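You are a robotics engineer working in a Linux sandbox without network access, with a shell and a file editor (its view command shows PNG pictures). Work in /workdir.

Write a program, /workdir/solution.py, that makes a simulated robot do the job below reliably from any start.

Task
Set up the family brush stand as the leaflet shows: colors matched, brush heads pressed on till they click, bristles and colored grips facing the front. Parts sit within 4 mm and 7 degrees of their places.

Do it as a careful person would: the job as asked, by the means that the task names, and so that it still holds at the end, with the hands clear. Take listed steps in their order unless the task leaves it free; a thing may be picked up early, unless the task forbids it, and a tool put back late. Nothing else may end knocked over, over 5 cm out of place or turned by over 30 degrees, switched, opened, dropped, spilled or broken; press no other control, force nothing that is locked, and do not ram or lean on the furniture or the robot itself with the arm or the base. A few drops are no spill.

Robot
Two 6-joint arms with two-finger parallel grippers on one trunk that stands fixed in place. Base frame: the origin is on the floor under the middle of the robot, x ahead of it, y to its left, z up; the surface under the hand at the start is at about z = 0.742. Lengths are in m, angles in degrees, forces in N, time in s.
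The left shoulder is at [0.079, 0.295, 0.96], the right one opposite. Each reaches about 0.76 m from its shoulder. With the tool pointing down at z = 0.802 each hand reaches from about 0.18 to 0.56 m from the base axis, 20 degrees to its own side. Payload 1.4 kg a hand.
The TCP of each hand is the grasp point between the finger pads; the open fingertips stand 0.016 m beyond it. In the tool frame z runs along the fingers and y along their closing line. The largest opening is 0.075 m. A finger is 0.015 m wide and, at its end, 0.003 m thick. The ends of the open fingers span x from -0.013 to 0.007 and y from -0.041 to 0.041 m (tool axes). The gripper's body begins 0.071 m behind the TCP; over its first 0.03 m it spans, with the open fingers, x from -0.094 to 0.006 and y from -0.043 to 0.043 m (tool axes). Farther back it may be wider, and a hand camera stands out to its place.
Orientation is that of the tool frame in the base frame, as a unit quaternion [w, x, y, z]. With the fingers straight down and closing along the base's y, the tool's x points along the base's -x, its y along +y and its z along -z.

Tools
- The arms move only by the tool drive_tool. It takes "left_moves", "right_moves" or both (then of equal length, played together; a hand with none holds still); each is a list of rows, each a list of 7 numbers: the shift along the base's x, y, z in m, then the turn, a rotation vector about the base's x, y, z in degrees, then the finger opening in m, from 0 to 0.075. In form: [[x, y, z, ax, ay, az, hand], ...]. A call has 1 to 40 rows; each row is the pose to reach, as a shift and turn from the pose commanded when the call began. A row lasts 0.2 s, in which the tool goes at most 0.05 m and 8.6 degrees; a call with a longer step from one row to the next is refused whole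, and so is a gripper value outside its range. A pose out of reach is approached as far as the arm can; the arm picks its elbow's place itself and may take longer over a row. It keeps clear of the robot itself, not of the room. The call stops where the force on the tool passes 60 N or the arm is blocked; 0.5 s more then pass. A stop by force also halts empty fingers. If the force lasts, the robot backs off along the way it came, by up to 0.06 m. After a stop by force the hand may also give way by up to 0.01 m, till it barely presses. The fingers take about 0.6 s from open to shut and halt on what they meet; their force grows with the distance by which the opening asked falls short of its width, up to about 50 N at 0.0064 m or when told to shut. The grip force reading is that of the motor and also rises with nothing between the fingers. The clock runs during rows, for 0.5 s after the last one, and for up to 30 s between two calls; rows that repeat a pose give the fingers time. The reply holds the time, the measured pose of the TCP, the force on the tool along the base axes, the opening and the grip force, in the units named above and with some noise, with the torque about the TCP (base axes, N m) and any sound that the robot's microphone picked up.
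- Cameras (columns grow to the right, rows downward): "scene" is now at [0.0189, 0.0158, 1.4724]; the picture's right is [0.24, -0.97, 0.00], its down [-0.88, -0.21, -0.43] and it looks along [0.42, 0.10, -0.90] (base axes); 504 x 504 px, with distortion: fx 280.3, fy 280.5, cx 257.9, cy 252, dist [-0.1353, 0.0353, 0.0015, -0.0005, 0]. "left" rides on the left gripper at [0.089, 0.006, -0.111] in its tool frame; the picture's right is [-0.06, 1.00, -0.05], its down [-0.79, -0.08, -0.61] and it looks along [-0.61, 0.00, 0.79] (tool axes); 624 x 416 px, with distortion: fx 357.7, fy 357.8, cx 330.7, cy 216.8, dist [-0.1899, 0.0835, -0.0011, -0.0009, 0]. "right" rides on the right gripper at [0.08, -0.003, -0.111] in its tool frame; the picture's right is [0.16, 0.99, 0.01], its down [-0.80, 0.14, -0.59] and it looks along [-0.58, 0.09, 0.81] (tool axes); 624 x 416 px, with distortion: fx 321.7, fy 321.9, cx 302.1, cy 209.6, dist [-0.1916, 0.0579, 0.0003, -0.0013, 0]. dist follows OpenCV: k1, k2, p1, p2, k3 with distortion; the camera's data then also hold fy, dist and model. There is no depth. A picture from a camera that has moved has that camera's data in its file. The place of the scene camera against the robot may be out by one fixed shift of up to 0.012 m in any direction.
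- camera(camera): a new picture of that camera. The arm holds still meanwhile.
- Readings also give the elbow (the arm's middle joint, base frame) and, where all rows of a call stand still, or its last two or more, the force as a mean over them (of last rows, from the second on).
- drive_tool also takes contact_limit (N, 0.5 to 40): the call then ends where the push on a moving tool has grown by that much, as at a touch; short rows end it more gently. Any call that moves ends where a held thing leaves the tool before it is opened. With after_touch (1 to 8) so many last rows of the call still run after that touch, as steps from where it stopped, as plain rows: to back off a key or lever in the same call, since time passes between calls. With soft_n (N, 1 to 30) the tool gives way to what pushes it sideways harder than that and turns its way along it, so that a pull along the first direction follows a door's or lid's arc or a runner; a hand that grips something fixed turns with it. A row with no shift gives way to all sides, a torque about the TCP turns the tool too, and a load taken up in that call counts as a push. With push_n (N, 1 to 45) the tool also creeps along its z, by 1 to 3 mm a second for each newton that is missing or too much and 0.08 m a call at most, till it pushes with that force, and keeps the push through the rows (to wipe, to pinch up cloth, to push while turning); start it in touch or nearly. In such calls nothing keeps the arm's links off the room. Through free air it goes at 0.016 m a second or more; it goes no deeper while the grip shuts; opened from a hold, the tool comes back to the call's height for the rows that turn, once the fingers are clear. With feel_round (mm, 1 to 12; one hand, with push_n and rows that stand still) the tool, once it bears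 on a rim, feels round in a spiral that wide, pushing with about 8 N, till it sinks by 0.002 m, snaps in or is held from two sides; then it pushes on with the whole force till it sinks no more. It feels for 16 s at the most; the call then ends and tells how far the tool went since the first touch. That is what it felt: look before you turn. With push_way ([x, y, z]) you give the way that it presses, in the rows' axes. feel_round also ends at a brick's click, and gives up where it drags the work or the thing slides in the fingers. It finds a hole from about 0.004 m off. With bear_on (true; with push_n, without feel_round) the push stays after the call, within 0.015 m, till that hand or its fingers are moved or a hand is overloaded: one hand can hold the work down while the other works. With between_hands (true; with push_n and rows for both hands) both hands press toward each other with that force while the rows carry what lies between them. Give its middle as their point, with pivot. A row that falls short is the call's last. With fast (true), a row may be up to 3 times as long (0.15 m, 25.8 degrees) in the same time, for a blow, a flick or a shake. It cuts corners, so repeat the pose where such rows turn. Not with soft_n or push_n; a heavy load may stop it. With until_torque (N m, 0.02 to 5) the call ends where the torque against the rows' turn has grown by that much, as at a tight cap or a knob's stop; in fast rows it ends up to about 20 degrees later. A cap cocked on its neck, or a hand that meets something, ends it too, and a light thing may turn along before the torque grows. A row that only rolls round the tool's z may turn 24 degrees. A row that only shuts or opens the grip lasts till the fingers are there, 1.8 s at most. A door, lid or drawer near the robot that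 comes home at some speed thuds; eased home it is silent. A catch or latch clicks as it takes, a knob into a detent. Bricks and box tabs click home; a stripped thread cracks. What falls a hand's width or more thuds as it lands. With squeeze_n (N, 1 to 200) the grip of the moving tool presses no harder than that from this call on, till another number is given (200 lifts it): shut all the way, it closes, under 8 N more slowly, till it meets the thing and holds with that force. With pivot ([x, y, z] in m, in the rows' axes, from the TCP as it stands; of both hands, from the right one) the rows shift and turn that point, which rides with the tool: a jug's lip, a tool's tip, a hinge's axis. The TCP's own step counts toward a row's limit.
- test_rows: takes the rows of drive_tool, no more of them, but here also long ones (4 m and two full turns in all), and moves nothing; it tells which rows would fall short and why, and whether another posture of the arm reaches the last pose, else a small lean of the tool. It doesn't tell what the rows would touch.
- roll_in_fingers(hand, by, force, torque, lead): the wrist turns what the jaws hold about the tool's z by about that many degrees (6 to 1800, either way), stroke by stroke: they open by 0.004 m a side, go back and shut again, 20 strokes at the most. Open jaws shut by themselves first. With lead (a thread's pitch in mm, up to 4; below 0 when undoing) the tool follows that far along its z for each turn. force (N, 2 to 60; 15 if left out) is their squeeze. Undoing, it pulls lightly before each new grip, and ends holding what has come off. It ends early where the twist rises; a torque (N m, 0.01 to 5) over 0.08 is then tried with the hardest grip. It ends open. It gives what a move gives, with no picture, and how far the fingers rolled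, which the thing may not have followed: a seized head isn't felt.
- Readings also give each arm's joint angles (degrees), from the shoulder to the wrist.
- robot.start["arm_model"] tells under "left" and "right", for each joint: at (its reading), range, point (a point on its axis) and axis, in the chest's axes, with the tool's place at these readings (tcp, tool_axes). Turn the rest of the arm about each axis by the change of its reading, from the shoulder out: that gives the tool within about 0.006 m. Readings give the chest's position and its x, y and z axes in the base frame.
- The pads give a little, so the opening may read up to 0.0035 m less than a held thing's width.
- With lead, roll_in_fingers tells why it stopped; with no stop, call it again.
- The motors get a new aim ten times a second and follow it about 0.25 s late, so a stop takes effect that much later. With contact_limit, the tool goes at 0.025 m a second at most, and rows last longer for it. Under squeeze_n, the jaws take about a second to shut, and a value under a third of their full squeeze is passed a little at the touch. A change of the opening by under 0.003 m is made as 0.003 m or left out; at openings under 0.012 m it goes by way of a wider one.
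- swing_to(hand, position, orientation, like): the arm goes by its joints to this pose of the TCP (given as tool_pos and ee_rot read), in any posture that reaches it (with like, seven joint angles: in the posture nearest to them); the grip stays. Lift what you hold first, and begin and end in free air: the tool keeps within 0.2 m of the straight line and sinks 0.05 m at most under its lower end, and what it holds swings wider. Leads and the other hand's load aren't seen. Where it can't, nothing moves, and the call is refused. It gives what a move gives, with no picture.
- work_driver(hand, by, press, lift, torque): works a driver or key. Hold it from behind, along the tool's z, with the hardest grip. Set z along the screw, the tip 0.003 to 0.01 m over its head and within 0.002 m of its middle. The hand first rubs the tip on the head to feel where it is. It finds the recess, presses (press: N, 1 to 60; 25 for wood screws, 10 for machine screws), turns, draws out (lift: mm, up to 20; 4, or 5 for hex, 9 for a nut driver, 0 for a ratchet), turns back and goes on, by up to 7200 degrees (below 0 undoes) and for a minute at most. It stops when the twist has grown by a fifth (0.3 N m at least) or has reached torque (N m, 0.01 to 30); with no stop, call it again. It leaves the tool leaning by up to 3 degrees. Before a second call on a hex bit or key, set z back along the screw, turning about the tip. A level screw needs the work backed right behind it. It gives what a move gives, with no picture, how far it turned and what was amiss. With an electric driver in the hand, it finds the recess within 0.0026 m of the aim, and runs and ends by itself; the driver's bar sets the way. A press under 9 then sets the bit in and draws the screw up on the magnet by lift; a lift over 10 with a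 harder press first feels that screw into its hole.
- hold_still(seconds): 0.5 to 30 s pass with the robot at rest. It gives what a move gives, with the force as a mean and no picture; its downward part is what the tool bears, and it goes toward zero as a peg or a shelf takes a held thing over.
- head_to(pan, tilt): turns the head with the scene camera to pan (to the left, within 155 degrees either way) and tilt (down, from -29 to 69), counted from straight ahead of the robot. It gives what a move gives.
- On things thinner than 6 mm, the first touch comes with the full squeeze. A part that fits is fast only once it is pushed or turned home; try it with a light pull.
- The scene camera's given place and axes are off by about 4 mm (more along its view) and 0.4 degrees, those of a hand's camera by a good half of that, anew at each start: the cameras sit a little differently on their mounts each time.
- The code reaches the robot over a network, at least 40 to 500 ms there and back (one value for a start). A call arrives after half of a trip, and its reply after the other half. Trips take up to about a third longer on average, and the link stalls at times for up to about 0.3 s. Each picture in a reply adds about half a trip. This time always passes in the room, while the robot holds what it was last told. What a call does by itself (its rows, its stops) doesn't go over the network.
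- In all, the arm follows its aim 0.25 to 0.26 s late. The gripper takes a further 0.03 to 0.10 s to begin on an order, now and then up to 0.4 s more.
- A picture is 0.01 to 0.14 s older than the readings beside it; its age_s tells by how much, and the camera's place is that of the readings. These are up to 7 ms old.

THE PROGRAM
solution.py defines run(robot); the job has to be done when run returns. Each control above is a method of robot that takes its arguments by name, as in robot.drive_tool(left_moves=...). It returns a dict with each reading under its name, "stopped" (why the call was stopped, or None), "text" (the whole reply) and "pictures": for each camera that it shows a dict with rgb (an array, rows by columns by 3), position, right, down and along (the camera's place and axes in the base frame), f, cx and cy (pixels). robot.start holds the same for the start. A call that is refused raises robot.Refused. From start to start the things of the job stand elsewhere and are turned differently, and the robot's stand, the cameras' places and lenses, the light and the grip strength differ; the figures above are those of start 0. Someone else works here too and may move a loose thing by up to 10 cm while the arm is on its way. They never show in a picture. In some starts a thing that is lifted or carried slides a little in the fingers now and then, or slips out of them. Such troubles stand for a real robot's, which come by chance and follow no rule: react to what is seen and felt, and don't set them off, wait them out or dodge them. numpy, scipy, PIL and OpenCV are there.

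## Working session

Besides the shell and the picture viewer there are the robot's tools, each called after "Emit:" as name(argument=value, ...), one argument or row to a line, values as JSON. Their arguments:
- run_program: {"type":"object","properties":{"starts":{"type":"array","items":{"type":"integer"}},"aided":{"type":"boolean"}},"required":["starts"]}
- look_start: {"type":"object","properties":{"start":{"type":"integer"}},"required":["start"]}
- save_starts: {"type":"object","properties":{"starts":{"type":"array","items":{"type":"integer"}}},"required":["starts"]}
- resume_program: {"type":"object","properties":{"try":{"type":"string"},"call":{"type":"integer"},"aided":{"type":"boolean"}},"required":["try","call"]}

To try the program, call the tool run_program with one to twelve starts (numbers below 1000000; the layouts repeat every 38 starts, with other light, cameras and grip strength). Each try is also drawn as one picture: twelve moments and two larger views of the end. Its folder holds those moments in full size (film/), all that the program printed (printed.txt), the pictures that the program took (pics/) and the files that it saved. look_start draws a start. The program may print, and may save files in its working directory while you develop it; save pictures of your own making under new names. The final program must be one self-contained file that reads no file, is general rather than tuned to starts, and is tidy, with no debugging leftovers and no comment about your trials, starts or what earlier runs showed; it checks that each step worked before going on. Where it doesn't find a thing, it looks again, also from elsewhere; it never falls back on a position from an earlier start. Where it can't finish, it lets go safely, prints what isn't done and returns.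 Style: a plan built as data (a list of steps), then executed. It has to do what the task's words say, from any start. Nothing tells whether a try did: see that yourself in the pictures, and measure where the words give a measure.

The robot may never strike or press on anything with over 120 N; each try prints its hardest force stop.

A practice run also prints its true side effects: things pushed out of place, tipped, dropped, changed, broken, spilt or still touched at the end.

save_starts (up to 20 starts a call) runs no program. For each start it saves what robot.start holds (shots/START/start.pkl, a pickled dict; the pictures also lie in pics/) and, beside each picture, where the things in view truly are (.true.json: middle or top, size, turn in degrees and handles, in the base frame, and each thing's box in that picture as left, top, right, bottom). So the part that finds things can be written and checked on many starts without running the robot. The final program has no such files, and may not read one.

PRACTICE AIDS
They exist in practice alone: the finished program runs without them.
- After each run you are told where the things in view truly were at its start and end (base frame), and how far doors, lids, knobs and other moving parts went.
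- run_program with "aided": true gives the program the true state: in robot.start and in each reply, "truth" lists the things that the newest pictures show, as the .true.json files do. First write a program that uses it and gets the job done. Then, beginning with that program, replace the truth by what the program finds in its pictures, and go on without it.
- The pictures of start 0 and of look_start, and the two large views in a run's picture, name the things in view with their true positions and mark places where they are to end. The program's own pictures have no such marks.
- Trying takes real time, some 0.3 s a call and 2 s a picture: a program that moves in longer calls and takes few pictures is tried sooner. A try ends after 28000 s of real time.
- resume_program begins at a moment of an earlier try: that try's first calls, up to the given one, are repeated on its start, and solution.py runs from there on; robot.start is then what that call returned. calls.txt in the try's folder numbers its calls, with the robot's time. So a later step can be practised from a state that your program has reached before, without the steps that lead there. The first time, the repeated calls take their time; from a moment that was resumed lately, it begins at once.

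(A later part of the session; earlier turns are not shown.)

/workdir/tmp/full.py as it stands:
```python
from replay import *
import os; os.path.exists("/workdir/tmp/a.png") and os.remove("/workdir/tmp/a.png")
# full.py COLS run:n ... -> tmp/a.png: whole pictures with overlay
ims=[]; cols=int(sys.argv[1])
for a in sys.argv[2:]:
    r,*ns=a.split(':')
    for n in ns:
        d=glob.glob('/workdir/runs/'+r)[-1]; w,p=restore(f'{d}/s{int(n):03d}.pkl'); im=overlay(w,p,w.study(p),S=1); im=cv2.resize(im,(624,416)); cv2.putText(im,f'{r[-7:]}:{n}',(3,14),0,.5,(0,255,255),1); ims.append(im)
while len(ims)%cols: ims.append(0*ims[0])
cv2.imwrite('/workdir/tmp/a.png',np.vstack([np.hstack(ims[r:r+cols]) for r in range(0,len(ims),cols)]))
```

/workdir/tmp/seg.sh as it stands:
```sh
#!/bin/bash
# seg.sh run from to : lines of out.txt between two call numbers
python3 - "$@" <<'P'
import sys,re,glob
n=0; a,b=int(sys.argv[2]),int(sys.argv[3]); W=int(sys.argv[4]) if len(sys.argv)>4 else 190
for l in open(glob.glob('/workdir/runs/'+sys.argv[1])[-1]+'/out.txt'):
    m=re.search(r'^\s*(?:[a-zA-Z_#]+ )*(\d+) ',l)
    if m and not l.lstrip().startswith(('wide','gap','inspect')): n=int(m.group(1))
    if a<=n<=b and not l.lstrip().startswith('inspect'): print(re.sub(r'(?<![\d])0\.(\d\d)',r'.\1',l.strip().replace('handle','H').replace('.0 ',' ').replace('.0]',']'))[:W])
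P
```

Emit:
run_program(
  starts=[81,82,83,84,85,86,87,88,89,90,91,92],
  aided=true,
)

```text
start 81: the program ran to its end; ended at 2086 s after 920 calls; force stops 0; side effects: none; picture: runs/055_start81/film.png
truly, at the start (base frame, m): family brush stand middle [0.409, 0.081, 0.763], turned 128.0 degrees; pink toothbrush handle middle [0.328, 0.445, 0.83], turned -156.0 degrees; pink ring middle [0.47, -0.307, 0.746], turned -94.0 degrees; blue toothbrush handle middle [0.36, 0.329, 0.83], turned -179.0 degrees; blue ring middle [0.383, -0.133, 0.75], turned 139.0 degrees; green toothbrush handle middle [0.344, 0.387, 0.83], turned 79.0 degrees; green ring middle [0.362, -0.202, 0.75], turned -52.0 degrees; floss box middle [0.223, 0.492, 0.765], turned 17.0 degrees; gray drip saucer middle [0.321, -0.172, 0.754], turned -99.0 degrees; yellow rinsing cup middle [0.236, 0.34, 0.787], turned 173.0 degrees; brush head middle [0.432, -0.124, 0.787], turned -87.0 degrees; brush head middle [0.425, -0.211, 0.783], turned -68.0 degrees; brush head middle [0.44, -0.257, 0.783], turned -89.0 degrees; handle tray middle [0.281, 0.37, 0.75], turned -75.0 degrees; brush head tray middle [0.372, -0.186, 0.754], turned -87.0 degrees; toothbrush leaflet middle [0.696, 0.148, 0.875], turned -67.0 degrees
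truly, at the end (base frame, m): family brush stand middle [0.409, 0.081, 0.763], turned 128.0 degrees; pink toothbrush handle middle [0.477, -0.007, 0.85], turned 128.0 degrees; pink ring middle [0.477, -0.007, 0.908], turned -146.0 degrees; blue toothbrush handle middle [0.446, 0.034, 0.85], turned 128.0 degrees; blue ring middle [0.446, 0.033, 0.908], turned 154.0 degrees; green toothbrush handle middle [0.413, 0.076, 0.85], turned 129.0 degrees; green ring middle [0.413, 0.076, 0.908], turned -19.0 degrees; floss box middle [0.384, 0.112, 0.789], turned -52.0 degrees; gray drip saucer middle [0.344, 0.164, 0.774], turned -75.0 degrees; yellow rinsing cup middle [0.344, 0.163, 0.811], turned 168.0 degrees; brush head middle [0.478, -0.006, 0.949], turned 129.0 degrees; brush head middle [0.447, 0.035, 0.949], turned 127.0 degrees; brush head middle [0.414, 0.077, 0.949], turned 128.0 degrees; handle tray middle [0.279, 0.367, 0.75], turned -76.0 degrees; blue pajama top middle [0.479, 0.648, 0.772], its own corners (two of the hem, then the upper outer ends) [[0.503, 0.66, 0.754], [0.479, 0.666, 0.744], [0.409, 0.728, 0.744], [0.518, 0.552, 0.758]], the middle of its top edge [0.431, 0.623, 0.744], 22% lying open; brush head tray middle [0.372, -0.19, 0.754], turned -87.0 degrees

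start 82: the program ran to its end; ended at 1086 s after 528 calls; force stops 0; side effects: none; picture: runs/055_start82/film.png
truly, at the start (base frame, m): family brush stand middle [0.438, 0.124, 0.761], turned -63.0 degrees; pink toothbrush handle middle [0.406, 0.415, 0.828], turned -91.0 degrees; pink ring middle [0.364, -0.11, 0.748], turned -67.0 degrees; blue toothbrush handle middle [0.398, 0.475, 0.828], turned 107.0 degrees; blue ring middle [0.381, -0.191, 0.748], turned 71.0 degrees; green toothbrush handle middle [0.415, 0.356, 0.828], turned 30.0 degrees; green ring middle [0.338, -0.248, 0.748], turned 91.0 degrees; floss box middle [0.257, 0.423, 0.767], turned 91.0 degrees; gray drip saucer middle [0.324, -0.148, 0.752], turned -31.0 degrees; yellow rinsing cup middle [0.293, 0.352, 0.784], turned -4.0 degrees; brush head middle [0.431, -0.107, 0.781], turned -75.0 degrees; brush head middle [0.423, -0.189, 0.785], turned -97.0 degrees; brush head middle [0.423, -0.233, 0.781], turned -98.0 degrees; brush head tray middle [0.36, -0.181, 0.752], turned -97.0 degrees; handle tray middle [0.342, 0.406, 0.748], turned -82.0 degrees; toothbrush leaflet middle [0.734, 0.076, 0.873], turned -98.0 degrees
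truly, at the end (base frame, m): family brush stand middle [0.438, 0.124, 0.761], turned -63.0 degrees; pink toothbrush handle middle [0.387, 0.224, 0.848], turned -63.0 degrees; blue toothbrush handle middle [0.41, 0.178, 0.848], turned -63.0 degrees; green toothbrush handle middle [0.435, 0.131, 0.848], turned -63.0 degrees; green ring middle [0.435, 0.131, 0.906], turned 138.0 degrees; floss box middle [0.456, 0.088, 0.787], turned -63.0 degrees; gray drip saucer middle [0.485, 0.031, 0.772], turned 15.0 degrees; yellow rinsing cup middle [0.485, 0.031, 0.808], turned -88.0 degrees; brush head middle [0.433, 0.131, 0.947], turned -63.0 degrees; brush head middle [0.409, 0.177, 0.947], turned -62.0 degrees; brush head middle [0.386, 0.223, 0.947], turned -63.0 degrees; handle tray middle [0.342, 0.406, 0.748], turned -82.0 degrees; brush head tray middle [0.367, -0.184, 0.752], turned -98.0 degrees; blue pajama top middle [0.548, 0.652, 0.77], its own corners (two of the hem, then the upper outer ends) [[0.572, 0.662, 0.752], [0.549, 0.67, 0.742], [0.482, 0.736, 0.741], [0.58, 0.553, 0.756]], the middle of its top edge [0.498, 0.63, 0.742], 22% lying open

start 83: the program ran to its end; ended at 1123 s after 595 calls; force stops 0; side effects: none; picture: runs/055_start83/film.png
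truly, at the start (base frame, m): family brush stand middle [0.451, 0.06, 0.751], turned 174.0 degrees; pink toothbrush handle middle [0.432, 0.393, 0.818], turned -47.0 degrees; pink ring middle [0.249, -0.324, 0.734], turned -98.0 degrees; blue toothbrush handle middle [0.42, 0.334, 0.818], turned 86.0 degrees; blue ring middle [0.36, -0.157, 0.738], turned -4.0 degrees; green toothbrush handle middle [0.409, 0.275, 0.818], turned 165.0 degrees; green ring middle [0.353, -0.337, 0.734], turned -16.0 degrees; floss box middle [0.475, 0.475, 0.753], turned -174.0 degrees; gray drip saucer middle [0.312, -0.212, 0.742], turned 96.0 degrees; yellow rinsing cup middle [0.288, 0.317, 0.775], turned -37.0 degrees; brush head middle [0.409, -0.153, 0.775], turned -96.0 degrees; brush head middle [0.402, -0.213, 0.775], turned -96.0 degrees; brush head middle [0.396, -0.272, 0.775], turned -96.0 degrees; brush head tray middle [0.339, -0.206, 0.742], turned -96.0 degrees; handle tray middle [0.357, 0.346, 0.738], turned -101.0 degrees
truly, at the end (base frame, m): family brush stand middle [0.451, 0.06, 0.751], turned 174.0 degrees; pink toothbrush handle middle [0.563, 0.048, 0.838], turned 177.0 degrees; blue toothbrush handle middle [0.511, 0.054, 0.838], turned 176.0 degrees; green toothbrush handle middle [0.459, 0.059, 0.838], turned 176.0 degrees; floss box middle [0.412, 0.064, 0.777], turned 174.0 degrees; gray drip saucer middle [0.347, 0.071, 0.762], turned 122.0 degrees; yellow rinsing cup middle [0.347, 0.071, 0.799], turned -80.0 degrees; brush head middle [0.563, 0.05, 0.937], turned 175.0 degrees; brush head middle [0.512, 0.055, 0.937], turned 175.0 degrees; brush head middle [0.459, 0.06, 0.937], turned 174.0 degrees; handle tray middle [0.356, 0.346,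 0.738], turned -101.0 degrees; brush head tray middle [0.339, -0.208, 0.742], turned -97.0 degrees

start 84: the program ran to its end; ended at 1422 s after 663 calls; force stops 0; side effects: none; picture: runs/055_start84/film.png
truly, at the start (base frame, m): family brush stand middle [0.526, 0.127, 0.766], turned -23.0 degrees; pink toothbrush handle middle [0.527, 0.368, 0.833], turned 63.0 degrees; pink ring middle [0.439, -0.304, 0.749], turned 3.0 degrees; blue toothbrush handle middle [0.526, 0.308, 0.833], turned -37.0 degrees; blue ring middle [0.446, -0.218, 0.753], turned 14.0 degrees; green toothbrush handle middle [0.527, 0.428, 0.833], turned 163.0 degrees; green ring middle [0.476, -0.092, 0.753], turned -37.0 degrees; floss box middle [0.382, 0.384, 0.772], turned 12.0 degrees; gray drip saucer middle [0.391, -0.18, 0.757], turned -103.0 degrees; yellow rinsing cup middle [0.409, 0.311, 0.789], turned 84.0 degrees; brush head middle [0.52, -0.101, 0.79], turned -86.0 degrees; brush head middle [0.525, -0.16, 0.79], turned -134.0 degrees; brush head middle [0.528, -0.221, 0.79], turned -86.0 degrees; handle tray middle [0.462, 0.369, 0.753], turned -91.0 degrees; brush head tray middle [0.461, -0.165, 0.757], turned -86.0 degrees
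truly, at the end (base frame, m): family brush stand middle [0.526, 0.127, 0.766], turned -23.0 degrees; pink toothbrush handle middle [0.423, 0.172, 0.853], turned -24.0 degrees; blue toothbrush handle middle [0.471, 0.151, 0.853], turned -24.0 degrees; blue ring middle [0.472, 0.151, 0.911], turned 46.0 degrees; green toothbrush handle middle [0.518, 0.13, 0.853], turned -22.0 degrees; green ring middle [0.518, 0.131, 0.911], turned -19.0 degrees; floss box middle [0.563, 0.112, 0.792], turned -23.0 degrees; gray drip saucer middle [0.621, 0.086, 0.777], turned -129.0 degrees; yellow rinsing cup middle [0.621, 0.087, 0.813], turned 59.0 degrees; brush head middle [0.517, 0.129, 0.952], turned -25.0 degrees; brush head middle [0.471, 0.15, 0.952], turned -24.0 degrees; brush head middle [0.422, 0.17, 0.952], turned -24.0 degrees; handle tray middle [0.461, 0.369, 0.753], turned -91.0 degrees; brush head tray middle [0.46, -0.165, 0.757], turned -86.0 degrees

start 85: the program ran to its end; ended at 1236 s after 589 calls; force stops 0; side effects: none; picture: runs/055_start85/film.png
truly, at the start (base frame, m): family brush stand middle [0.478, 0.051, 0.77], turned -9.0 degrees; pink toothbrush handle middle [0.505, 0.259, 0.837], turned 162.0 degrees; pink ring middle [0.457, -0.344, 0.753], turned 143.0 degrees; blue toothbrush handle middle [0.505, 0.319, 0.837], turned 41.0 degrees; blue ring middle [0.431, -0.169, 0.757], turned 94.0 degrees; green toothbrush handle middle [0.505, 0.379, 0.837], turned -45.0 degrees; green ring middle [0.364, -0.26, 0.757], turned -159.0 degrees; floss box middle [0.418, 0.39, 0.776], turned -110.0 degrees; gray drip saucer middle [0.339, -0.213, 0.761], turned -173.0 degrees; yellow rinsing cup middle [0.415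, 0.27, 0.793], turned 70.0 degrees; brush head middle [0.483, -0.155, 0.794], turned -96.0 degrees; brush head middle [0.477, -0.215, 0.794], turned -96.0 degrees; brush head middle [0.471, -0.275, 0.794], turned -46.0 degrees; handle tray middle [0.44, 0.319, 0.757], turned -90.0 degrees; brush head tray middle [0.414, -0.208, 0.761], turned -96.0 degrees
truly, at the end (base frame, m): family brush stand middle [0.478, 0.051, 0.77], turned -9.0 degrees; pink toothbrush handle middle [0.367, 0.068, 0.857], turned -8.0 degrees; pink ring middle [0.367, 0.068, 0.915], turned -173.0 degrees; blue toothbrush handle middle [0.418, 0.06, 0.857], turned -9.0 degrees; blue ring middle [0.419, 0.06, 0.915], turned 117.0 degrees; green toothbrush handle middle [0.469, 0.052, 0.857], turned -9.0 degrees; green ring middle [0.469, 0.052, 0.915], turned -143.0 degrees; floss box middle [0.517, 0.045, 0.796], turned 171.0 degrees; gray drip saucer middle [0.581, 0.035, 0.781], turned -176.0 degrees; yellow rinsing cup middle [0.582, 0.035, 0.817], turned 49.0 degrees; brush head middle [0.469, 0.051, 0.956], turned -8.0 degrees; brush head middle [0.418, 0.059, 0.956], turned -8.0 degrees; brush head middle [0.367, 0.067, 0.956], turned -11.0 degrees; handle tray middle [0.439, 0.32, 0.757], turned -90.0 degrees; brush head tray middle [0.417, -0.208, 0.761], turned -96.0 degrees

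start 86: the program ran to its end; ended at 1659 s after 806 calls; force stops 0; side effects: none; picture: runs/055_start86/film.png
truly, at the start (base frame, m): family brush stand middle [0.495, 0.03, 0.768], turned 167.0 degrees; pink toothbrush handle middle [0.475, 0.293, 0.835], turned 153.0 degrees; pink ring middle [0.433, -0.42, 0.751], turned -101.0 degrees; blue ring middle [0.517, -0.228, 0.755], turned 28.0 degrees; green toothbrush handle middle [0.486, 0.352, 0.835], turned 77.0 degrees; green ring middle [0.482, -0.409, 0.751], turned 174.0 degrees; floss box middle [0.432, 0.345, 0.774], turned -154.0 degrees; gray drip saucer middle [0.412, -0.276, 0.758], turned 143.0 degrees; yellow rinsing cup middle [0.35, 0.279, 0.791], turned -149.0 degrees; brush head middle [0.574, -0.234, 0.788], turned -93.0 degrees; brush head middle [0.547, -0.296, 0.792], turned -142.0 degrees; brush head middle [0.562, -0.35, 0.788], turned -91.0 degrees; handle tray middle [0.411, 0.304, 0.755], turned -100.0 degrees; brush head tray middle [0.484, -0.288, 0.759], turned -99.0 degrees
truly, at the end (base frame, m): family brush stand middle [0.495, 0.03, 0.768], turned 167.0 degrees; pink toothbrush handle middle [0.603, 0.005, 0.855], turned 167.0 degrees; pink ring middle [0.603, 0.005, 0.913], turned -44.0 degrees; blue toothbrush handle middle [0.553, 0.017, 0.855], turned 167.0 degrees; blue ring middle [0.553, 0.017, 0.913], turned 67.0 degrees; green toothbrush handle middle [0.502, 0.028, 0.855], turned 168.0 degrees; floss box middle [0.456, 0.039, 0.794], turned 167.0 degrees; gray drip saucer middle [0.393, 0.054, 0.778], turned 163.0 degrees; yellow rinsing cup middle [0.394, 0.053, 0.815], turned 168.0 degrees; brush head middle [0.603, 0.006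, 0.954], turned 166.0 degrees; brush head middle [0.553, 0.018, 0.954], turned 167.0 degrees; brush head middle [0.503, 0.03, 0.953], turned 166.0 degrees; handle tray middle [0.411, 0.304, 0.755], turned -100.0 degrees; brush head tray middle [0.484, -0.285, 0.759], turned -99.0 degrees; blue pajama top middle [0.647, 0.54, 0.776], its own corners (two of the hem, then the upper outer ends) [[0.671, 0.551, 0.759], [0.648, 0.559, 0.748], [0.582, 0.625, 0.748], [0.678, 0.442, 0.762]], the middle of its top edge [0.596, 0.52, 0.748], 22% lying open

start 87: the program ran to its end; ended at 1079 s after 594 calls; force stops 0; side effects: none; picture: runs/055_start87/film.png
truly, at the start (base frame, m): family brush stand middle [0.413, 0.082, 0.77], turned -71.0 degrees; pink toothbrush handle middle [0.383, 0.293, 0.837], turned 179.0 degrees; pink ring middle [0.285, -0.357, 0.753], turned 120.0 degrees; blue toothbrush handle middle [0.384, 0.353, 0.837], turned 111.0 degrees; blue ring middle [0.377, -0.302, 0.757], turned 40.0 degrees; green toothbrush handle middle [0.384, 0.413, 0.837], turned 113.0 degrees; green ring middle [0.378, -0.15, 0.757], turned 150.0 degrees; floss box middle [0.261, 0.395, 0.776], turned -125.0 degrees; gray drip saucer middle [0.307, -0.25, 0.76], turned -86.0 degrees; yellow rinsing cup middle [0.256, 0.318, 0.793], turned -117.0 degrees; brush head middle [0.421, -0.168, 0.794], turned -89.0 degrees; brush head middle [0.422, -0.227, 0.794], turned -89.0 degrees; brush head middle [0.444, -0.28, 0.79], turned -89.0 degrees; handle tray middle [0.319, 0.354, 0.757], turned -91.0 degrees; brush head tray middle [0.358, -0.229, 0.761], turned -89.0 degrees; toothbrush leaflet middle [0.711, 0.093, 0.881], turned -90.0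 degrees
truly, at the end (base frame, m): family brush stand middle [0.413, 0.082, 0.77], turned -71.0 degrees; pink toothbrush handle middle [0.375, 0.188, 0.857], turned -70.0 degrees; pink ring middle [0.375, 0.188, 0.915], turned 124.0 degrees; blue toothbrush handle middle [0.393, 0.14, 0.857], turned -72.0 degrees; blue ring middle [0.393, 0.14, 0.915], turned 161.0 degrees; green toothbrush handle middle [0.409, 0.09, 0.857], turned -70.0 degrees; green ring middle [0.41, 0.09, 0.915], turned -168.0 degrees; floss box middle [0.426, 0.045, 0.796], turned 109.0 degrees; gray drip saucer middle [0.447, -0.016, 0.78], turned -40.0 degrees; yellow rinsing cup middle [0.446, -0.016, 0.817], turned 135.0 degrees; brush head middle [0.408, 0.089, 0.956], turned -71.0 degrees; brush head middle [0.391, 0.139, 0.956], turned -69.0 degrees; brush head middle [0.374, 0.188, 0.956], turned -71.0 degrees; handle tray middle [0.32, 0.356, 0.757], turned -90.0 degrees; brush head tray middle [0.36, -0.231, 0.761], turned -90.0 degrees; blue pajama top middle [0.529, 0.599, 0.778], its own corners (two of the hem, then the upper outer ends) [[0.553, 0.609, 0.761], [0.53, 0.617, 0.75], [0.464, 0.683, 0.75], [0.562, 0.5, 0.764]], the middle of its top edge [0.479, 0.577, 0.75], 22% lying open

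start 88: the program ran to its end; ended at 1628 s after 626 calls; force stops 0; side effects: none; picture: runs/055_start88/film.png
truly, at the start (base frame, m): family brush stand middle [0.544, 0.103, 0.765], turned 177.0 degrees; pink toothbrush handle middle [0.554, 0.375, 0.832], turned -139.0 degrees; pink ring middle [0.488, -0.094, 0.752], turned 14.0 degrees; blue toothbrush handle middle [0.543, 0.316, 0.832], turned 109.0 degrees; blue ring middle [0.463, -0.149, 0.752], turned 6.0 degrees; green toothbrush handle middle [0.565, 0.434, 0.832], turned -94.0 degrees; green ring middle [0.381, -0.129, 0.752], turned -20.0 degrees; floss box middle [0.433, 0.531, 0.767], turned 77.0 degrees; gray drip saucer middle [0.365, -0.191, 0.755], turned 116.0 degrees; yellow rinsing cup middle [0.452, 0.366, 0.788], turned -26.0 degrees; brush head middle [0.543, -0.149, 0.784], turned -132.0 degrees; brush head middle [0.51, -0.21, 0.784], turned -121.0 degrees; brush head middle [0.469, -0.273, 0.784], turned -148.0 degrees; handle tray middle [0.49, 0.387, 0.752], turned -101.0 degrees; brush head tray middle [0.448, -0.172, 0.756], turned -113.0 degrees
truly, at the end (base frame, m): family brush stand middle [0.544, 0.103, 0.765], turned 177.0 degrees; pink toothbrush handle middle [0.655, 0.098, 0.852], turned 178.0 degrees; blue toothbrush handle middle [0.604, 0.099, 0.852], turned -180.0 degrees; green toothbrush handle middle [0.551, 0.103, 0.852], turned 178.0 degrees; floss box middle [0.504, 0.105, 0.791], turned -3.0 degrees; gray drip saucer middle [0.44, 0.108, 0.775], turned 141.0 degrees; yellow rinsing cup middle [0.439, 0.108, 0.812], turned -62.0 degrees; brush head middle [0.655, 0.099, 0.951], turned 174.0 degrees; brush head middle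 [0.511, -0.212, 0.784], turned -121.0 degrees; brush head middle [0.47, -0.275, 0.784], turned -148.0 degrees; handle tray middle [0.487, 0.387, 0.752], turned -101.0 degrees; brush head tray middle [0.448, -0.175, 0.756], turned -113.0 degrees

start 89: the program ran to its end; ended at 1460 s after 737 calls; force stops 0; side effects: none; picture: runs/055_start89/film.png
truly, at the start (base frame, m): family brush stand middle [0.557, 0.024, 0.754], turned -135.0 degrees; pink toothbrush handle middle [0.551, 0.32, 0.821], turned -30.0 degrees; pink ring middle [0.485, -0.33, 0.741], turned 23.0 degrees; blue toothbrush handle middle [0.539, 0.378, 0.821], turned -150.0 degrees; blue ring middle [0.461, -0.223, 0.741], turned -54.0 degrees; green toothbrush handle middle [0.564, 0.261, 0.821], turned -74.0 degrees; green ring middle [0.447, -0.324, 0.741], turned 110.0 degrees; floss box middle [0.462, 0.345, 0.76], turned 15.0 degrees; gray drip saucer middle [0.55, -0.403, 0.741], turned -93.0 degrees; yellow rinsing cup middle [0.451, 0.274, 0.778], turned -27.0 degrees; brush head middle [0.556, -0.179, 0.774], turned -86.0 degrees; brush head middle [0.54, -0.258, 0.778], turned -86.0 degrees; brush head middle [0.544, -0.318, 0.778], turned -86.0 degrees; handle tray middle [0.488, 0.306, 0.741], turned -78.0 degrees; brush head tray middle [0.476, -0.263, 0.745], turned -86.0 degrees
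truly, at the end (base frame, m): family brush stand middle [0.555, 0.025, 0.754], turned -134.0 degrees; pink toothbrush handle middle [0.633, 0.106, 0.841], turned -134.0 degrees; blue toothbrush handle middle [0.597, 0.069, 0.841], turned -135.0 degrees; green toothbrush handle middle [0.56, 0.031, 0.841], turned -132.0 degrees; green ring middle [0.56, 0.031, 0.899], turned 136.0 degrees; floss box middle [0.527, -0.004, 0.78], turned 46.0 degrees; gray drip saucer middle [0.482, -0.049, 0.765], turned -22.0 degrees; yellow rinsing cup middle [0.482, -0.048, 0.802], turned -61.0 degrees; brush head middle [0.632, 0.107, 0.94], turned -133.0 degrees; brush head middle [0.596, 0.07, 0.94], turned -135.0 degrees; brush head middle [0.559, 0.032, 0.94], turned -136.0 degrees; handle tray middle [0.486, 0.306, 0.741], turned -78.0 degrees; brush head tray middle [0.478, -0.26, 0.745], turned -85.0 degrees

start 90: the program ran to its end; ended at 1303 s after 668 calls; force stops 0; side effects: none; picture: runs/055_start90/film.png
truly, at the start (base frame, m): family brush stand middle [0.501, 0.112, 0.763], turned -17.0 degrees; pink toothbrush handle middle [0.443, 0.299, 0.83], turned -130.0 degrees; pink ring middle [0.459, -0.189, 0.75], turned -63.0 degrees; blue toothbrush handle middle [0.434, 0.358, 0.83], turned -165.0 degrees; blue ring middle [0.446, -0.104, 0.75], turned -53.0 degrees; green toothbrush handle middle [0.426, 0.418, 0.83], turned 60.0 degrees; green ring middle [0.408, -0.324, 0.746], turned 135.0 degrees; floss box middle [0.48, 0.502, 0.765], turned 66.0 degrees; gray drip saucer middle [0.371, -0.239, 0.753], turned -54.0 degrees; yellow rinsing cup middle [0.349, 0.286, 0.786], turned 158.0 degrees; brush head middle [0.494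, -0.13, 0.786], turned -88.0 degrees; brush head middle [0.479, -0.212, 0.782], turned -57.0 degrees; brush head middle [0.483, -0.252, 0.782], turned -83.0 degrees; handle tray middle [0.37, 0.349, 0.75], turned -82.0 degrees; brush head tray middle [0.432, -0.192, 0.754], turned -88.0 degrees; blue pajama top middle [0.583, 0.637, 0.771], its own corners (two of the hem, then the upper outer ends) [[0.607, 0.648, 0.754], [0.584, 0.655, 0.743], [0.517, 0.72, 0.743], [0.618, 0.539, 0.757]], the middle of its top edge [0.534, 0.614, 0.743], 22% lying open
truly, at the end (base frame, m): family brush stand middle [0.501, 0.112, 0.763], turned -17.0 degrees; pink toothbrush handle middle [0.394, 0.144, 0.85], turned -17.0 degrees; pink ring middle [0.394, 0.144, 0.908], turned -39.0 degrees; blue toothbrush handle middle [0.443, 0.129, 0.85], turned -15.0 degrees; blue ring middle [0.442, 0.129, 0.908], turned -38.0 degrees; green toothbrush handle middle [0.493, 0.115, 0.85], turned -17.0 degrees; green ring middle [0.493, 0.115, 0.908], turned 165.0 degrees; floss box middle [0.539, 0.1, 0.789], turned -16.0 degrees; gray drip saucer middle [0.6, 0.083, 0.773], turned -37.0 degrees; yellow rinsing cup middle [0.6, 0.083, 0.81], turned 162.0 degrees; brush head middle [0.492, 0.114, 0.949], turned -15.0 degrees; brush head middle [0.442, 0.128, 0.949], turned -15.0 degrees; brush head middle [0.394, 0.142, 0.948], turned -17.0 degrees; handle tray middle [0.367, 0.348, 0.75], turned -82.0 degrees; brush head tray middle [0.435, -0.19, 0.754], turned -89.0 degrees; blue pajama top middle [0.583, 0.637, 0.771], its own corners (two of the hem, then the upper outer ends) [[0.607, 0.648, 0.754], [0.584, 0.655, 0.743], [0.517, 0.72, 0.743], [0.618, 0.539, 0.757]], the middle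 of its top edge [0.534, 0.614, 0.743], 22% lying open

start 91: the program ran to its end; ended at 1320 s after 620 calls; force stops 0; side effects: none; picture: runs/055_start91/film.png
truly, at the start (base frame, m): family brush stand middle [0.466, 0.158, 0.753], turned -170.0 degrees; pink toothbrush handle middle [0.486, 0.362, 0.82], turned -172.0 degrees; pink ring middle [0.375, -0.175, 0.74], turned 91.0 degrees; blue toothbrush handle middle [0.466, 0.419, 0.82], turned 86.0 degrees; blue ring middle [0.306, -0.201, 0.74], turned 103.0 degrees; green toothbrush handle middle [0.446, 0.476, 0.82], turned 123.0 degrees; green ring middle [0.393, -0.112, 0.74], turned 93.0 degrees; floss box middle [0.337, 0.404, 0.759], turned 121.0 degrees; gray drip saucer middle [0.473, -0.296, 0.74], turned -82.0 degrees; yellow rinsing cup middle [0.37, 0.331, 0.776], turned 92.0 degrees; brush head middle [0.456, -0.092, 0.777], turned -85.0 degrees; brush head middle [0.462, -0.153, 0.777], turned -53.0 degrees; brush head middle [0.45, -0.193, 0.773], turned -65.0 degrees; handle tray middle [0.405, 0.398, 0.74], turned -71.0 degrees; brush head tray middle [0.398, -0.157, 0.744], turned -85.0 degrees
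truly, at the end (base frame, m): family brush stand middle [0.466, 0.159, 0.753], turned -170.0 degrees; pink toothbrush handle middle [0.576, 0.178, 0.84], turned -169.0 degrees; blue toothbrush handle middle [0.524, 0.169, 0.84], turned -169.0 degrees; green toothbrush handle middle [0.473, 0.16, 0.84], turned -169.0 degrees; floss box middle [0.427, 0.152, 0.779], turned 11.0 degrees; gray drip saucer middle [0.364, 0.141, 0.764], turned 8.0 degrees; yellow rinsing cup middle [0.363, 0.141, 0.8], turned 55.0 degrees; brush head middle [0.576, 0.179, 0.939], turned -172.0 degrees; brush head middle [0.524, 0.17, 0.939], turned -171.0 degrees; brush head middle [0.473, 0.16, 0.939], turned -174.0 degrees; handle tray middle [0.404, 0.398, 0.74], turned -71.0 degrees; brush head tray middle [0.398, -0.159, 0.744], turned -86.0 degrees

start 92: the program ran to its end; ended at 1113 s after 553 calls; force stops 0; side effects: none; picture: runs/055_start92/film.png
truly, at the start (base frame, m): family brush stand middle [0.408, 0.075, 0.77], turned 31.0 degrees; pink toothbrush handle middle [0.431, 0.297, 0.837], turned 70.0 degrees; pink ring middle [0.415, -0.352, 0.753], turned 72.0 degrees; blue toothbrush handle middle [0.45, 0.415, 0.837], turned -118.0 degrees; blue ring middle [0.316, -0.172, 0.757], turned 49.0 degrees; green toothbrush handle middle [0.44, 0.356, 0.837], turned -58.0 degrees; green ring middle [0.361, -0.181, 0.757], turned 73.0 degrees; floss box middle [0.297, 0.421, 0.776], turned 161.0 degrees; gray drip saucer middle [0.288, -0.23, 0.76], turned 151.0 degrees; yellow rinsing cup middle [0.35, 0.318, 0.793], turned -54.0 degrees; brush head middle [0.404, -0.183, 0.79], turned -83.0 degrees; brush head middle [0.416, -0.217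, 0.794], turned -145.0 degrees; brush head middle [0.429, -0.277, 0.79], turned -74.0 degrees; handle tray middle [0.376, 0.366, 0.757], turned -99.0 degrees; brush head tray middle [0.352, -0.215, 0.761], turned -93.0 degrees
truly, at the end (base frame, m): family brush stand middle [0.408, 0.075, 0.77], turned 31.0 degrees; pink toothbrush handle middle [0.311, 0.018, 0.857], turned 30.0 degrees; blue toothbrush handle middle [0.356, 0.045, 0.857], turned 32.0 degrees; green toothbrush handle middle [0.401, 0.071, 0.857], turned 29.0 degrees; green ring middle [0.401, 0.07, 0.915], turned 66.0 degrees; floss box middle [0.442, 0.096, 0.796], turned 31.0 degrees; gray drip saucer middle [0.497, 0.129, 0.78], turned 108.0 degrees; yellow rinsing cup middle [0.497, 0.129, 0.817], turned -73.0 degrees; brush head middle [0.401, 0.07, 0.956], turned 31.0 degrees; brush head middle [0.357, 0.044, 0.956], turned 32.0 degrees; brush head middle [0.312, 0.017, 0.956], turned 31.0 degrees; handle tray middle [0.376, 0.366, 0.757], turned -99.0 degrees; brush head tray middle [0.352, -0.215, 0.761], turned -93.0 degrees; blue pajama top middle [0.573, 0.598, 0.779], its own corners (two of the hem, then the upper outer ends) [[0.598, 0.606, 0.761], [0.576, 0.616, 0.75], [0.514, 0.686, 0.75], [0.599, 0.497, 0.765]], the middle of its top edge [0.522, 0.58, 0.75], 22% lying open
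```

```bash
cd /workdir; python3 tmp/judge.py '055*' | cut -c1-260; N=40 python3 tmp/ev.py '055_*' | sed 's/D:[a-z]*[0-9]* | //g; s/## [0-9]* heard: snap | //g' | cut -c1-1500; tail -5 runs/055_start88/out.txt | cut -c1-300
```

```text
055_start81 OK [1.8 1. ] snaps 3
055_start82 OK [0.9 1. ] snaps 3
055_start83 OK [1.5 3. ] snaps 3
055_start84 OK [1.7 2. ] snaps 3
055_start85 OK [1.3 2. ] snaps 3
055_start86 OK [1.5 1. ] snaps 3
055_start87 OK [1.5 2. ] snaps 3
055_start88 FAIL [1.2 3. ] snaps 1 Stopped because neither hand can bring the head to its place. Not done: heads pressed on, bristles to the front; everything still in place; each head has clicked, in line with its grip; hands clear
055_start89 OK [2.2 2. ] snaps 3
055_start90 OK [1.7 2. ] snaps 3
055_start91 OK [2. 4.] snaps 3
055_start92 FAIL [55.7 21. ] snaps 3 brush head 55.7mm 21deg t10
== 055_start81
MOVED handle 213-215 [-2. -3. -1.] | MOVED head 313-321 [ 1. -3. -1.] | TROUBLE 525 the head is not where it was grasp, grasp, reach, reach, confirm | TROUBLE 702 the fingers do not get to the head grasp, grasp, reach, reach | TROUBLE 722 the fingers do not get to the head grasp, grasp, reach, reach | TROUBLE 776 the fingers do not get to the head grasp, grasp, reach, reach | D:c919
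== 055_start82
BLOCKED 261 green ring 6.8 for 0 | MOVED head 282-290 [ 3. -3.  0.] | MOVED head 312-320 [ 3. -1. -1.] | D:c527
== 055_start83
MOVED head 491-493 [ 0. -3. -1.] | D:c594
== 055_start84
D:c662
== 055_start85
MOVED head 513-518 [ 3. -1.  0.] | D:c588
== 055_start86
BLOCKED 395 blue ring 6.0 for 0 | BLOCKED 440 green ring 7.1 for 0 | BLOCKED 451 green ring 6.2 for 0 | ## stopped 554 stopped in row 16 (left hand): the arm was blocked; the commanded pose is now the measured one | ## stopped 557 stopped in row 16 (left hand): the arm was blocked; the commanded pose is now the measured one | MOVED head 591-594 [0. 3. 0.] | D:c805
== 055_start87
BLOCKED 374 pink ring 5.0 for 0 | D:c593
== 055_start88
TROUBLE 228 the blue handle may have turned grasp, grasp, reach, reach, confirm | MOVED handle 296-298 [-3.  0.  0.] | TROUBLE 377 the pink handle is not where it was insert, insert | MOVED head 474-482 [ 0. -3.  0.] | TROUBLE 609 neither hand can bring the head to its place plan_carry | TROUBLE 611 neither hand can bring the head to its place plan_carry | TROUBLE 613 neither hand can bring the head to its place plan_carry | TROUBLE 615 neither hand can bring the head to its place plan_carry | TROUBLE 617 neither hand can bring the head to its place plan_carry | TROUBLE 619 neither hand can bring the head to its place plan_carry | TROUBLE 621 neither hand can bring the head to its place plan_carry | TROUBLE 623 neither hand can bring the head to its place plan_carry | TROUBLE 625 neither hand can bring the head to its place plan_carry | Stopped because neither hand can bring the head to its place. Not done: heads pressed on, bristles to the fron
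== 055_start89
MOVED head 357-365 [3. 2. 1.] | D:c736
== 055_start90
MOVED handle 217-225 [-3. -1.  0.] | MOVED head 322-330 [ 3.  2. -1.] | D:c667
== 055_start91
D:c619
== 055_start92
D:c552
TROUBLE 623 neither hand can bring the head to its place ['work_on', 'advance', 'plan_carry']
  inspect head doubt 5.4
    625 r head(88,0.73,0.96,5) [111.4 -23.5 -202.7 10.4] 
TROUBLE 625 neither hand can bring the head to its place ['work_on', 'advance', 'plan_carry']
Stopped because neither hand can bring the head to its place. Not done: heads pressed on, bristles to the front; everything still in place; each head has clicked, in line with its grip; hands clear
```

```bash
cd /workdir && grep SURVEY runs/055_start88/out.txt | cut -c1-700; grep found runs/055_start88/out.txt | cut -c1-120; tmp/seg.sh '055_*t88' 596 626 190 | cut -c1-190; python3 tmp/full.py 2 055_start88:607 055_start88:609 055_start88:611 055_start88:625 && echo drawn
```

```text
SURVEY 31 leaflet0- stand5[-5.2 1.1 2.1 0.7] tray4[-3.0 0.5 2.1 0.2] tray7[-6.5 2.1 2.1 0.7] cup6[-5.9 2.3 2.0 0.0] floss4[-6.4 1.2 2.1 1.4] saucer4[-3.0 0.2 1.7 0.0] head4[-3.6 0.8 3.3 15.5] head4[-2.7 0.2 3.6 -0.1] head4[-3.4 0.3 3.6 7.0] pinkhandle6[-6.5 2.7 2.1 0.2] pinkring3[-4.2 0.6 2.2 0.0] bluehandle2[-6.3 2.7 2.1 -23.1] bluering4[-3.8 0.7 2.2 0.0] greenhandle4[-6.8 2.9 2.1 0.5] greenring4[-4.7 0.6 2.2 0.0]
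   found 4 leaflet 2.05 [750.2 7.2 745.0] -
   found 4 stand 2.08 [545.8 109.5 744.6] [1.8 6.5 0.6 0.7]
   found 4 tray 1.97 [446.1 -161.9 746.7] [-1.9 10.1 -4.3 -0.0]
   found 4 tray 1.57 [482.0 386.1 749.3] [-8.0 -0.9 2.3 0.6]
   found 9 cup 2.23 [445.2 367.9 751.7] [-6.9 1.9 3.5 0.0]
   found 9 floss 2.16 [424.4 531.4 747.7] [-8.6 0.4 3.7 2.5]
   found 9 pink handle 2.28 [544.8 377.5 751.7] [-9.2 2.5 3.7 0.9]
   found 9 blue handle 2.29 [534.9 318.5 751.7] [-8.1 2.6 3.7 -20.0]
   found 9 green handle 2.17 [555.7 436.7 751.5] [-9.3 2.7 3.5 0.0]
   found 25 saucer 1.98 [362.0 -190.6 750.4] [-3.0 0.4 1.9 0.0]
   found 25 pink ring 2.37 [483.4 -93.6 750.4] [-4.6 0.4 2.5 0.0]
   found 25 blue ring 2.15 [459.1 -148.2 750.4] [-3.9 0.8 2.5 0.0]
   found 25 green ring 2.59 [376.2 -128.2 750.3] [-4.8 0.8 2.4 0.0]
   found 25 head 2.28 [539.3 -149.5 752.7] [-4.8 0.5 4.9 22.6]
   found 25 head 2.28 [467.3 -274.2 751.4] [-2.5 0.0 3.7 -1.6]
   found 25 head 2.26 [507.7 -210.6 751.5] [-3.6 0.2 3.8 13.4]
   found 604 head 1.74 [757.7 36.9 748.9] [108.9 -24.4 -202.0 12.4]
596 l  [-3.1 2.9 3.1 3.1]
598 l  [-3.1 2.8 3.1 3.1]
600 l  [-3.1 2.7 3.1 3.1]
602 l  [-3.1 2.7 3.1 3.1]
604 l  [-3.1 2.8 3.1 3.1]
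found 604 head 1.74 [757.7 36.9 748.9] [108.9 -24.4 -202 12.4]
607 r head(85,.68,1.02,2) [110.9 -23.4 -202.5 14.1]
609 r head!(108,.24,.55,9) [111.1 -23.3 -202.5 14.1]
TROUBLE 609 neither hand can bring the head to its place ['work_on', 'advance', 'plan_carry']
611 r head(89,.69,1.00,1) [110.3 -23.5 -202.4 13.5]
TROUBLE 611 neither hand can bring the head to its place ['work_on', 'advance', 'plan_carry']
613 r head(82,.66,1.02,2) [110.7 -23.1 -202.4 -171.6]
TROUBLE 613 neither hand can bring the head to its place ['work_on', 'advance', 'plan_carry']
615 r head!(99,.29,.57,15) [111.1 -23.1 -202.2 -149]
TROUBLE 615 neither hand can bring the head to its place ['work_on', 'advance', 'plan_carry']
617 r head(85,.69,1.03,1) [111.3 -22.9 -202.2 -149]
TROUBLE 617 neither hand can bring the head to its place ['work_on', 'advance', 'plan_carry']
619 r head!(107,.20,.45,16) [111.6 -22.9 -202.2 9.5]
TROUBLE 619 neither hand can bring the head to its place ['work_on', 'advance', 'plan_carry']
621 r head(92,.76,1.00,2) [111.3 -23.1 -202.4 9.9]
TROUBLE 621 neither hand can bring the head to its place ['work_on', 'advance', 'plan_carry']
623 r head(88,.74,.99,1) [111.4 -23.2 -202.4 11.6]
TROUBLE 623 neither hand can bring the head to its place ['work_on', 'advance', 'plan_carry']
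625 r head(88,.73,.96,5) [111.4 -23.5 -202.7 10.4]
TROUBLE 625 neither hand can bring the head to its place ['work_on', 'advance', 'plan_carry']
Stopped because neither hand can bring the head to its place. Not done: heads pressed on, bristles to the front; everything still in place; each head has clicked, in line with its grip; hand
drawn
```

View /workdir/tmp/a.png

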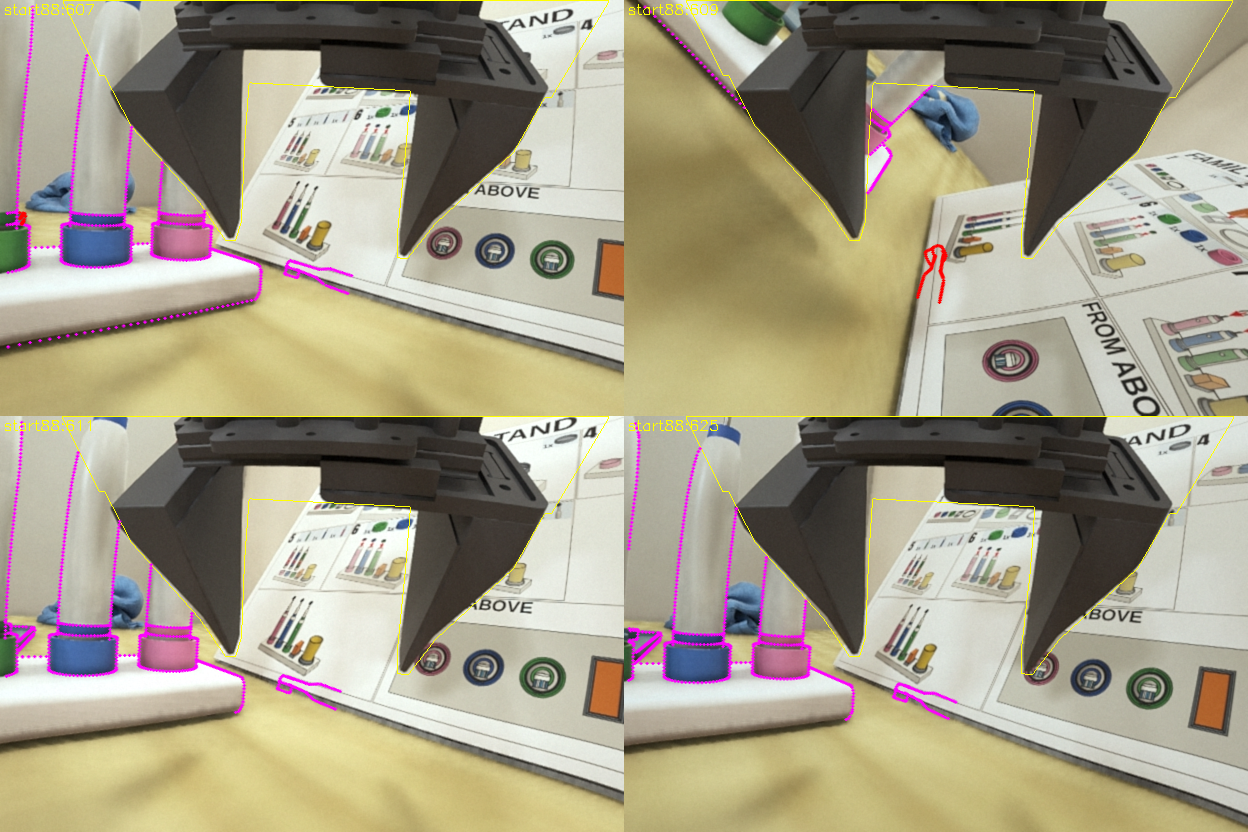

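```bash
cd /workdir && tmp/seg.sh '055_*t88' 555 597 190 | cut -c1-190
```

```text
557 l head(82,.78,.49,2) [-3.6 2.6 2.3 3.3]
gap 13.3 in hand [-0.1 -0.1 -0.3 2.3 0.2 0.3]
559 l head(94,.93,.63,2) [-3.9 3.1 3 3.3]
insert 559 head ending 0,0
561 l pinkH(24,.96,.76,1) head(98,.71,.57,1) [-4.1 3.7 3.7 3.3] [-3.7 2.4 3.3 -0.5] est[0.8 3.7 53.7 -0.2 -0.3 0] true[0.8 2.5 53 -4] tilt 0,0
563 l pinkH(65,.74,1.05,5) head(93,.91,.60,1) [-4.9 3.3 3.4 2.8] [-3.7 2.4 3.2 -0.5] est[0.7 4.5 22.4 0.1 0.1 0.5] true[1.9 3.5 22 -3] tilt 1,0
569 l pinkH(70,.74,.61,2) head(93,.76,.59,4) [-4.2 3.2 3.7 3] [-3.6 2.3 3.2 -0.5] est[0.4 0.8 24.7 -0.7 -0.2 -0.3] true[0.8 0.5 24 -4] tilt 1,0
572 l pinkH(70,.59,.60,4) head(93,.88,.60,2) [-4.7 3.4 3.6 3.1] [-3.6 2.3 3.2 -0.5] est[-0.1 -0.2 24.6 -1.2 -0.1 -0.2] true[0.8 -0.5 24 -4] tilt 1,0
574 l pinkH(68,.72,.94,7) head(93,.80,.58,2) [-4.7 2.8 3.4 3] [-4.4 3.3 3.2 -0.5] est[1 -0.8 14.4 -1.3 -0.6 -0.3] true[0.8 0.5 14 -4] tilt 1,1
## 576 heard: snap
577 l pinkH(73,.85,1.07,3) bluering!(147,.87,.90,38) head(88,.84,.68,2) [-5.5 2.6 4 2.2] [-2.4 1.5 3.2 -0.4] est[-2.5 1.2 1 -0.5 0.5 -0.1] true[0.9 0.5 0 -3] tilt 2,1
581 l pinkH(53,.79,1.00,1) head!(138,.83,.40,2) [-4.8 3.6 3.5 3.2] [-2.6 2.5 3.2 -0.1] est[-2.6 0.3 0.5 -0.4 0.5 -0.2] true[-0.2 -0.5 0 -4] tilt 0,0
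584 l stand(318,.94,1.20,3) [-3.1 2.3 2.5 0.3]
586 l pinkH(93,.88,1.25,1) [-3.1 2.5 3.3 -0.1]
588 l head!(114,.66,.47,2) [-3.2 2.9 3.1 3.1]
590 l head!(100,.67,.54,0) [-3.2 2.9 3.1 3.1]
592 l head!(116,.42,.53,16) [-3.2 2.9 3.1 3.1]
594 l  [-3.2 2.9 3.1 3.1]
596 l  [-3.1 2.9 3.1 3.1]
```

```bash
cd /workdir && python3 tmp/full.py 2 055_start88:581 055_start88:588 055_start88:590 055_start88:592 && echo drawn; grep -n "class Match" -A78 src/p4_pictures.py | cut -d- -f2-
```

```text
drawn
```

View /workdir/tmp/a.png

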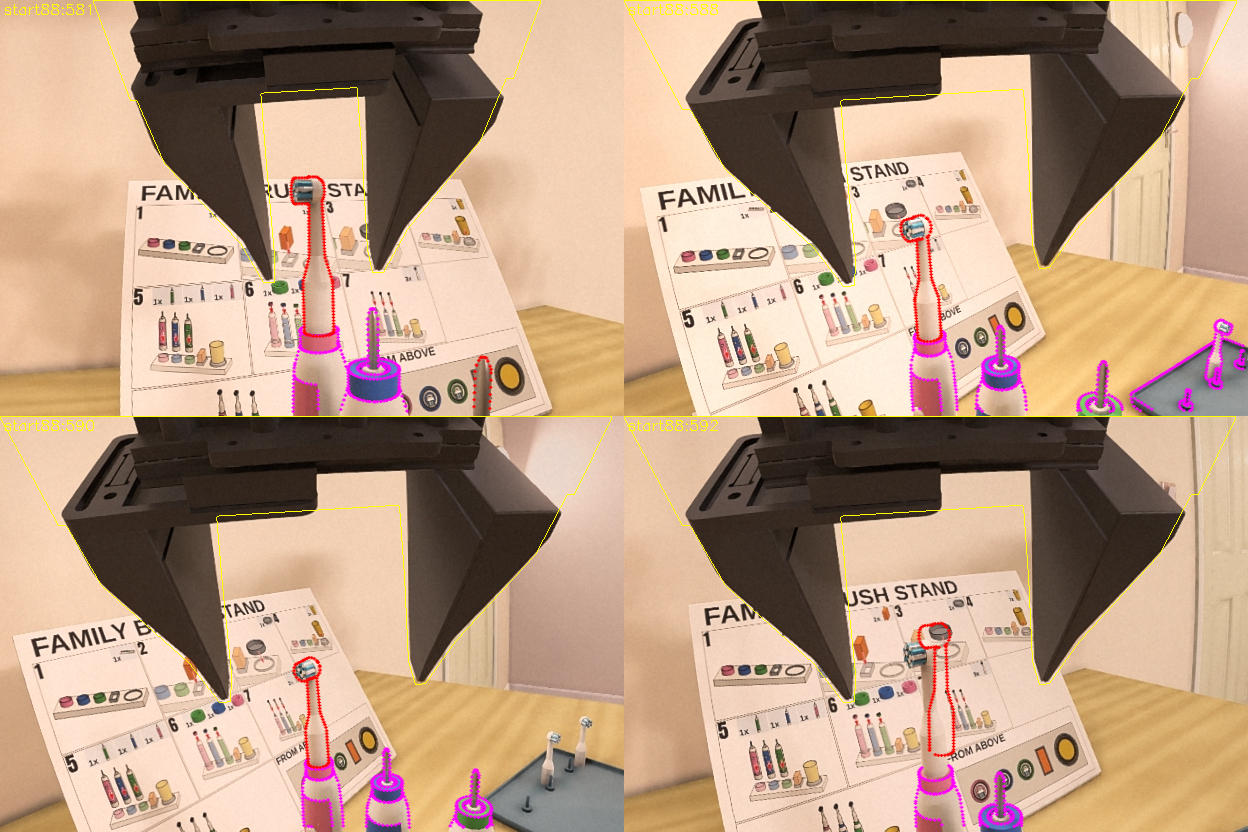

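```bash
cd /workdir && ls -la src solution.py; grep -n "^class \|^def " src/p4_pictures.py src/p2_shapes.py; wc -l src/*; diff -rq src src_v9
```

```text
-rw-r--r-- 1 agent agent 134978 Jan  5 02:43 solution.py

src:
total 152
drwxr-xr-x  2 agent agent  4096 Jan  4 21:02 .
drwxr-xr-x 18 agent agent  4096 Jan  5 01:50 ..
-rw-r--r--  1 agent agent  7032 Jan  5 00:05 p1_geometry.py
-rw-r--r--  1 agent agent  7186 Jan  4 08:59 p2_shapes.py
-rw-r--r--  1 agent agent  4845 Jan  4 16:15 p3_parts.py
-rw-r--r--  1 agent agent 11814 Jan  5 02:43 p4_pictures.py
-rw-r--r--  1 agent agent 10878 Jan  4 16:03 p5_filter.py
-rw-r--r--  1 agent agent 10677 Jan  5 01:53 p6_arm.py
-rw-r--r--  1 agent agent 22167 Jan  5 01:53 p7_world.py
-rw-r--r--  1 agent agent 21031 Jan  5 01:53 p8_planning.py
-rw-r--r--  1 agent agent 29244 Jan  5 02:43 p9_skills.py
-rw-r--r--  1 agent agent  1452 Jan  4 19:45 pa_plan.py
src/p4_pictures.py:12:def ramp(value, edge, width):
src/p4_pictures.py:16:def sample(image, pixels):
src/p4_pictures.py:23:class Picture:
src/p4_pictures.py:134:class Outline:
src/p2_shapes.py:4:class Solid:
src/p2_shapes.py:100:class Border:
src/p2_shapes.py:117:def on_round(angles, radii, heights):
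src/p2_shapes.py:123:def rod(*side, **more):
   210 src/p1_geometry.py
   126 src/p2_shapes.py
    84 src/p3_parts.py
   204 src/p4_pictures.py
   241 src/p5_filter.py
   212 src/p6_arm.py
   380 src/p7_world.py
   363 src/p8_planning.py
   591 src/p9_skills.py
    31 src/pa_plan.py
  2442 total
Files src/p4_pictures.py and src_v9/p4_pictures.py differ
Files src/p6_arm.py and src_v9/p6_arm.py differ
Files src/p7_world.py and src_v9/p7_world.py differ
Files src/p8_planning.py and src_v9/p8_planning.py differ
Files src/p9_skills.py and src_v9/p9_skills.py differ
```

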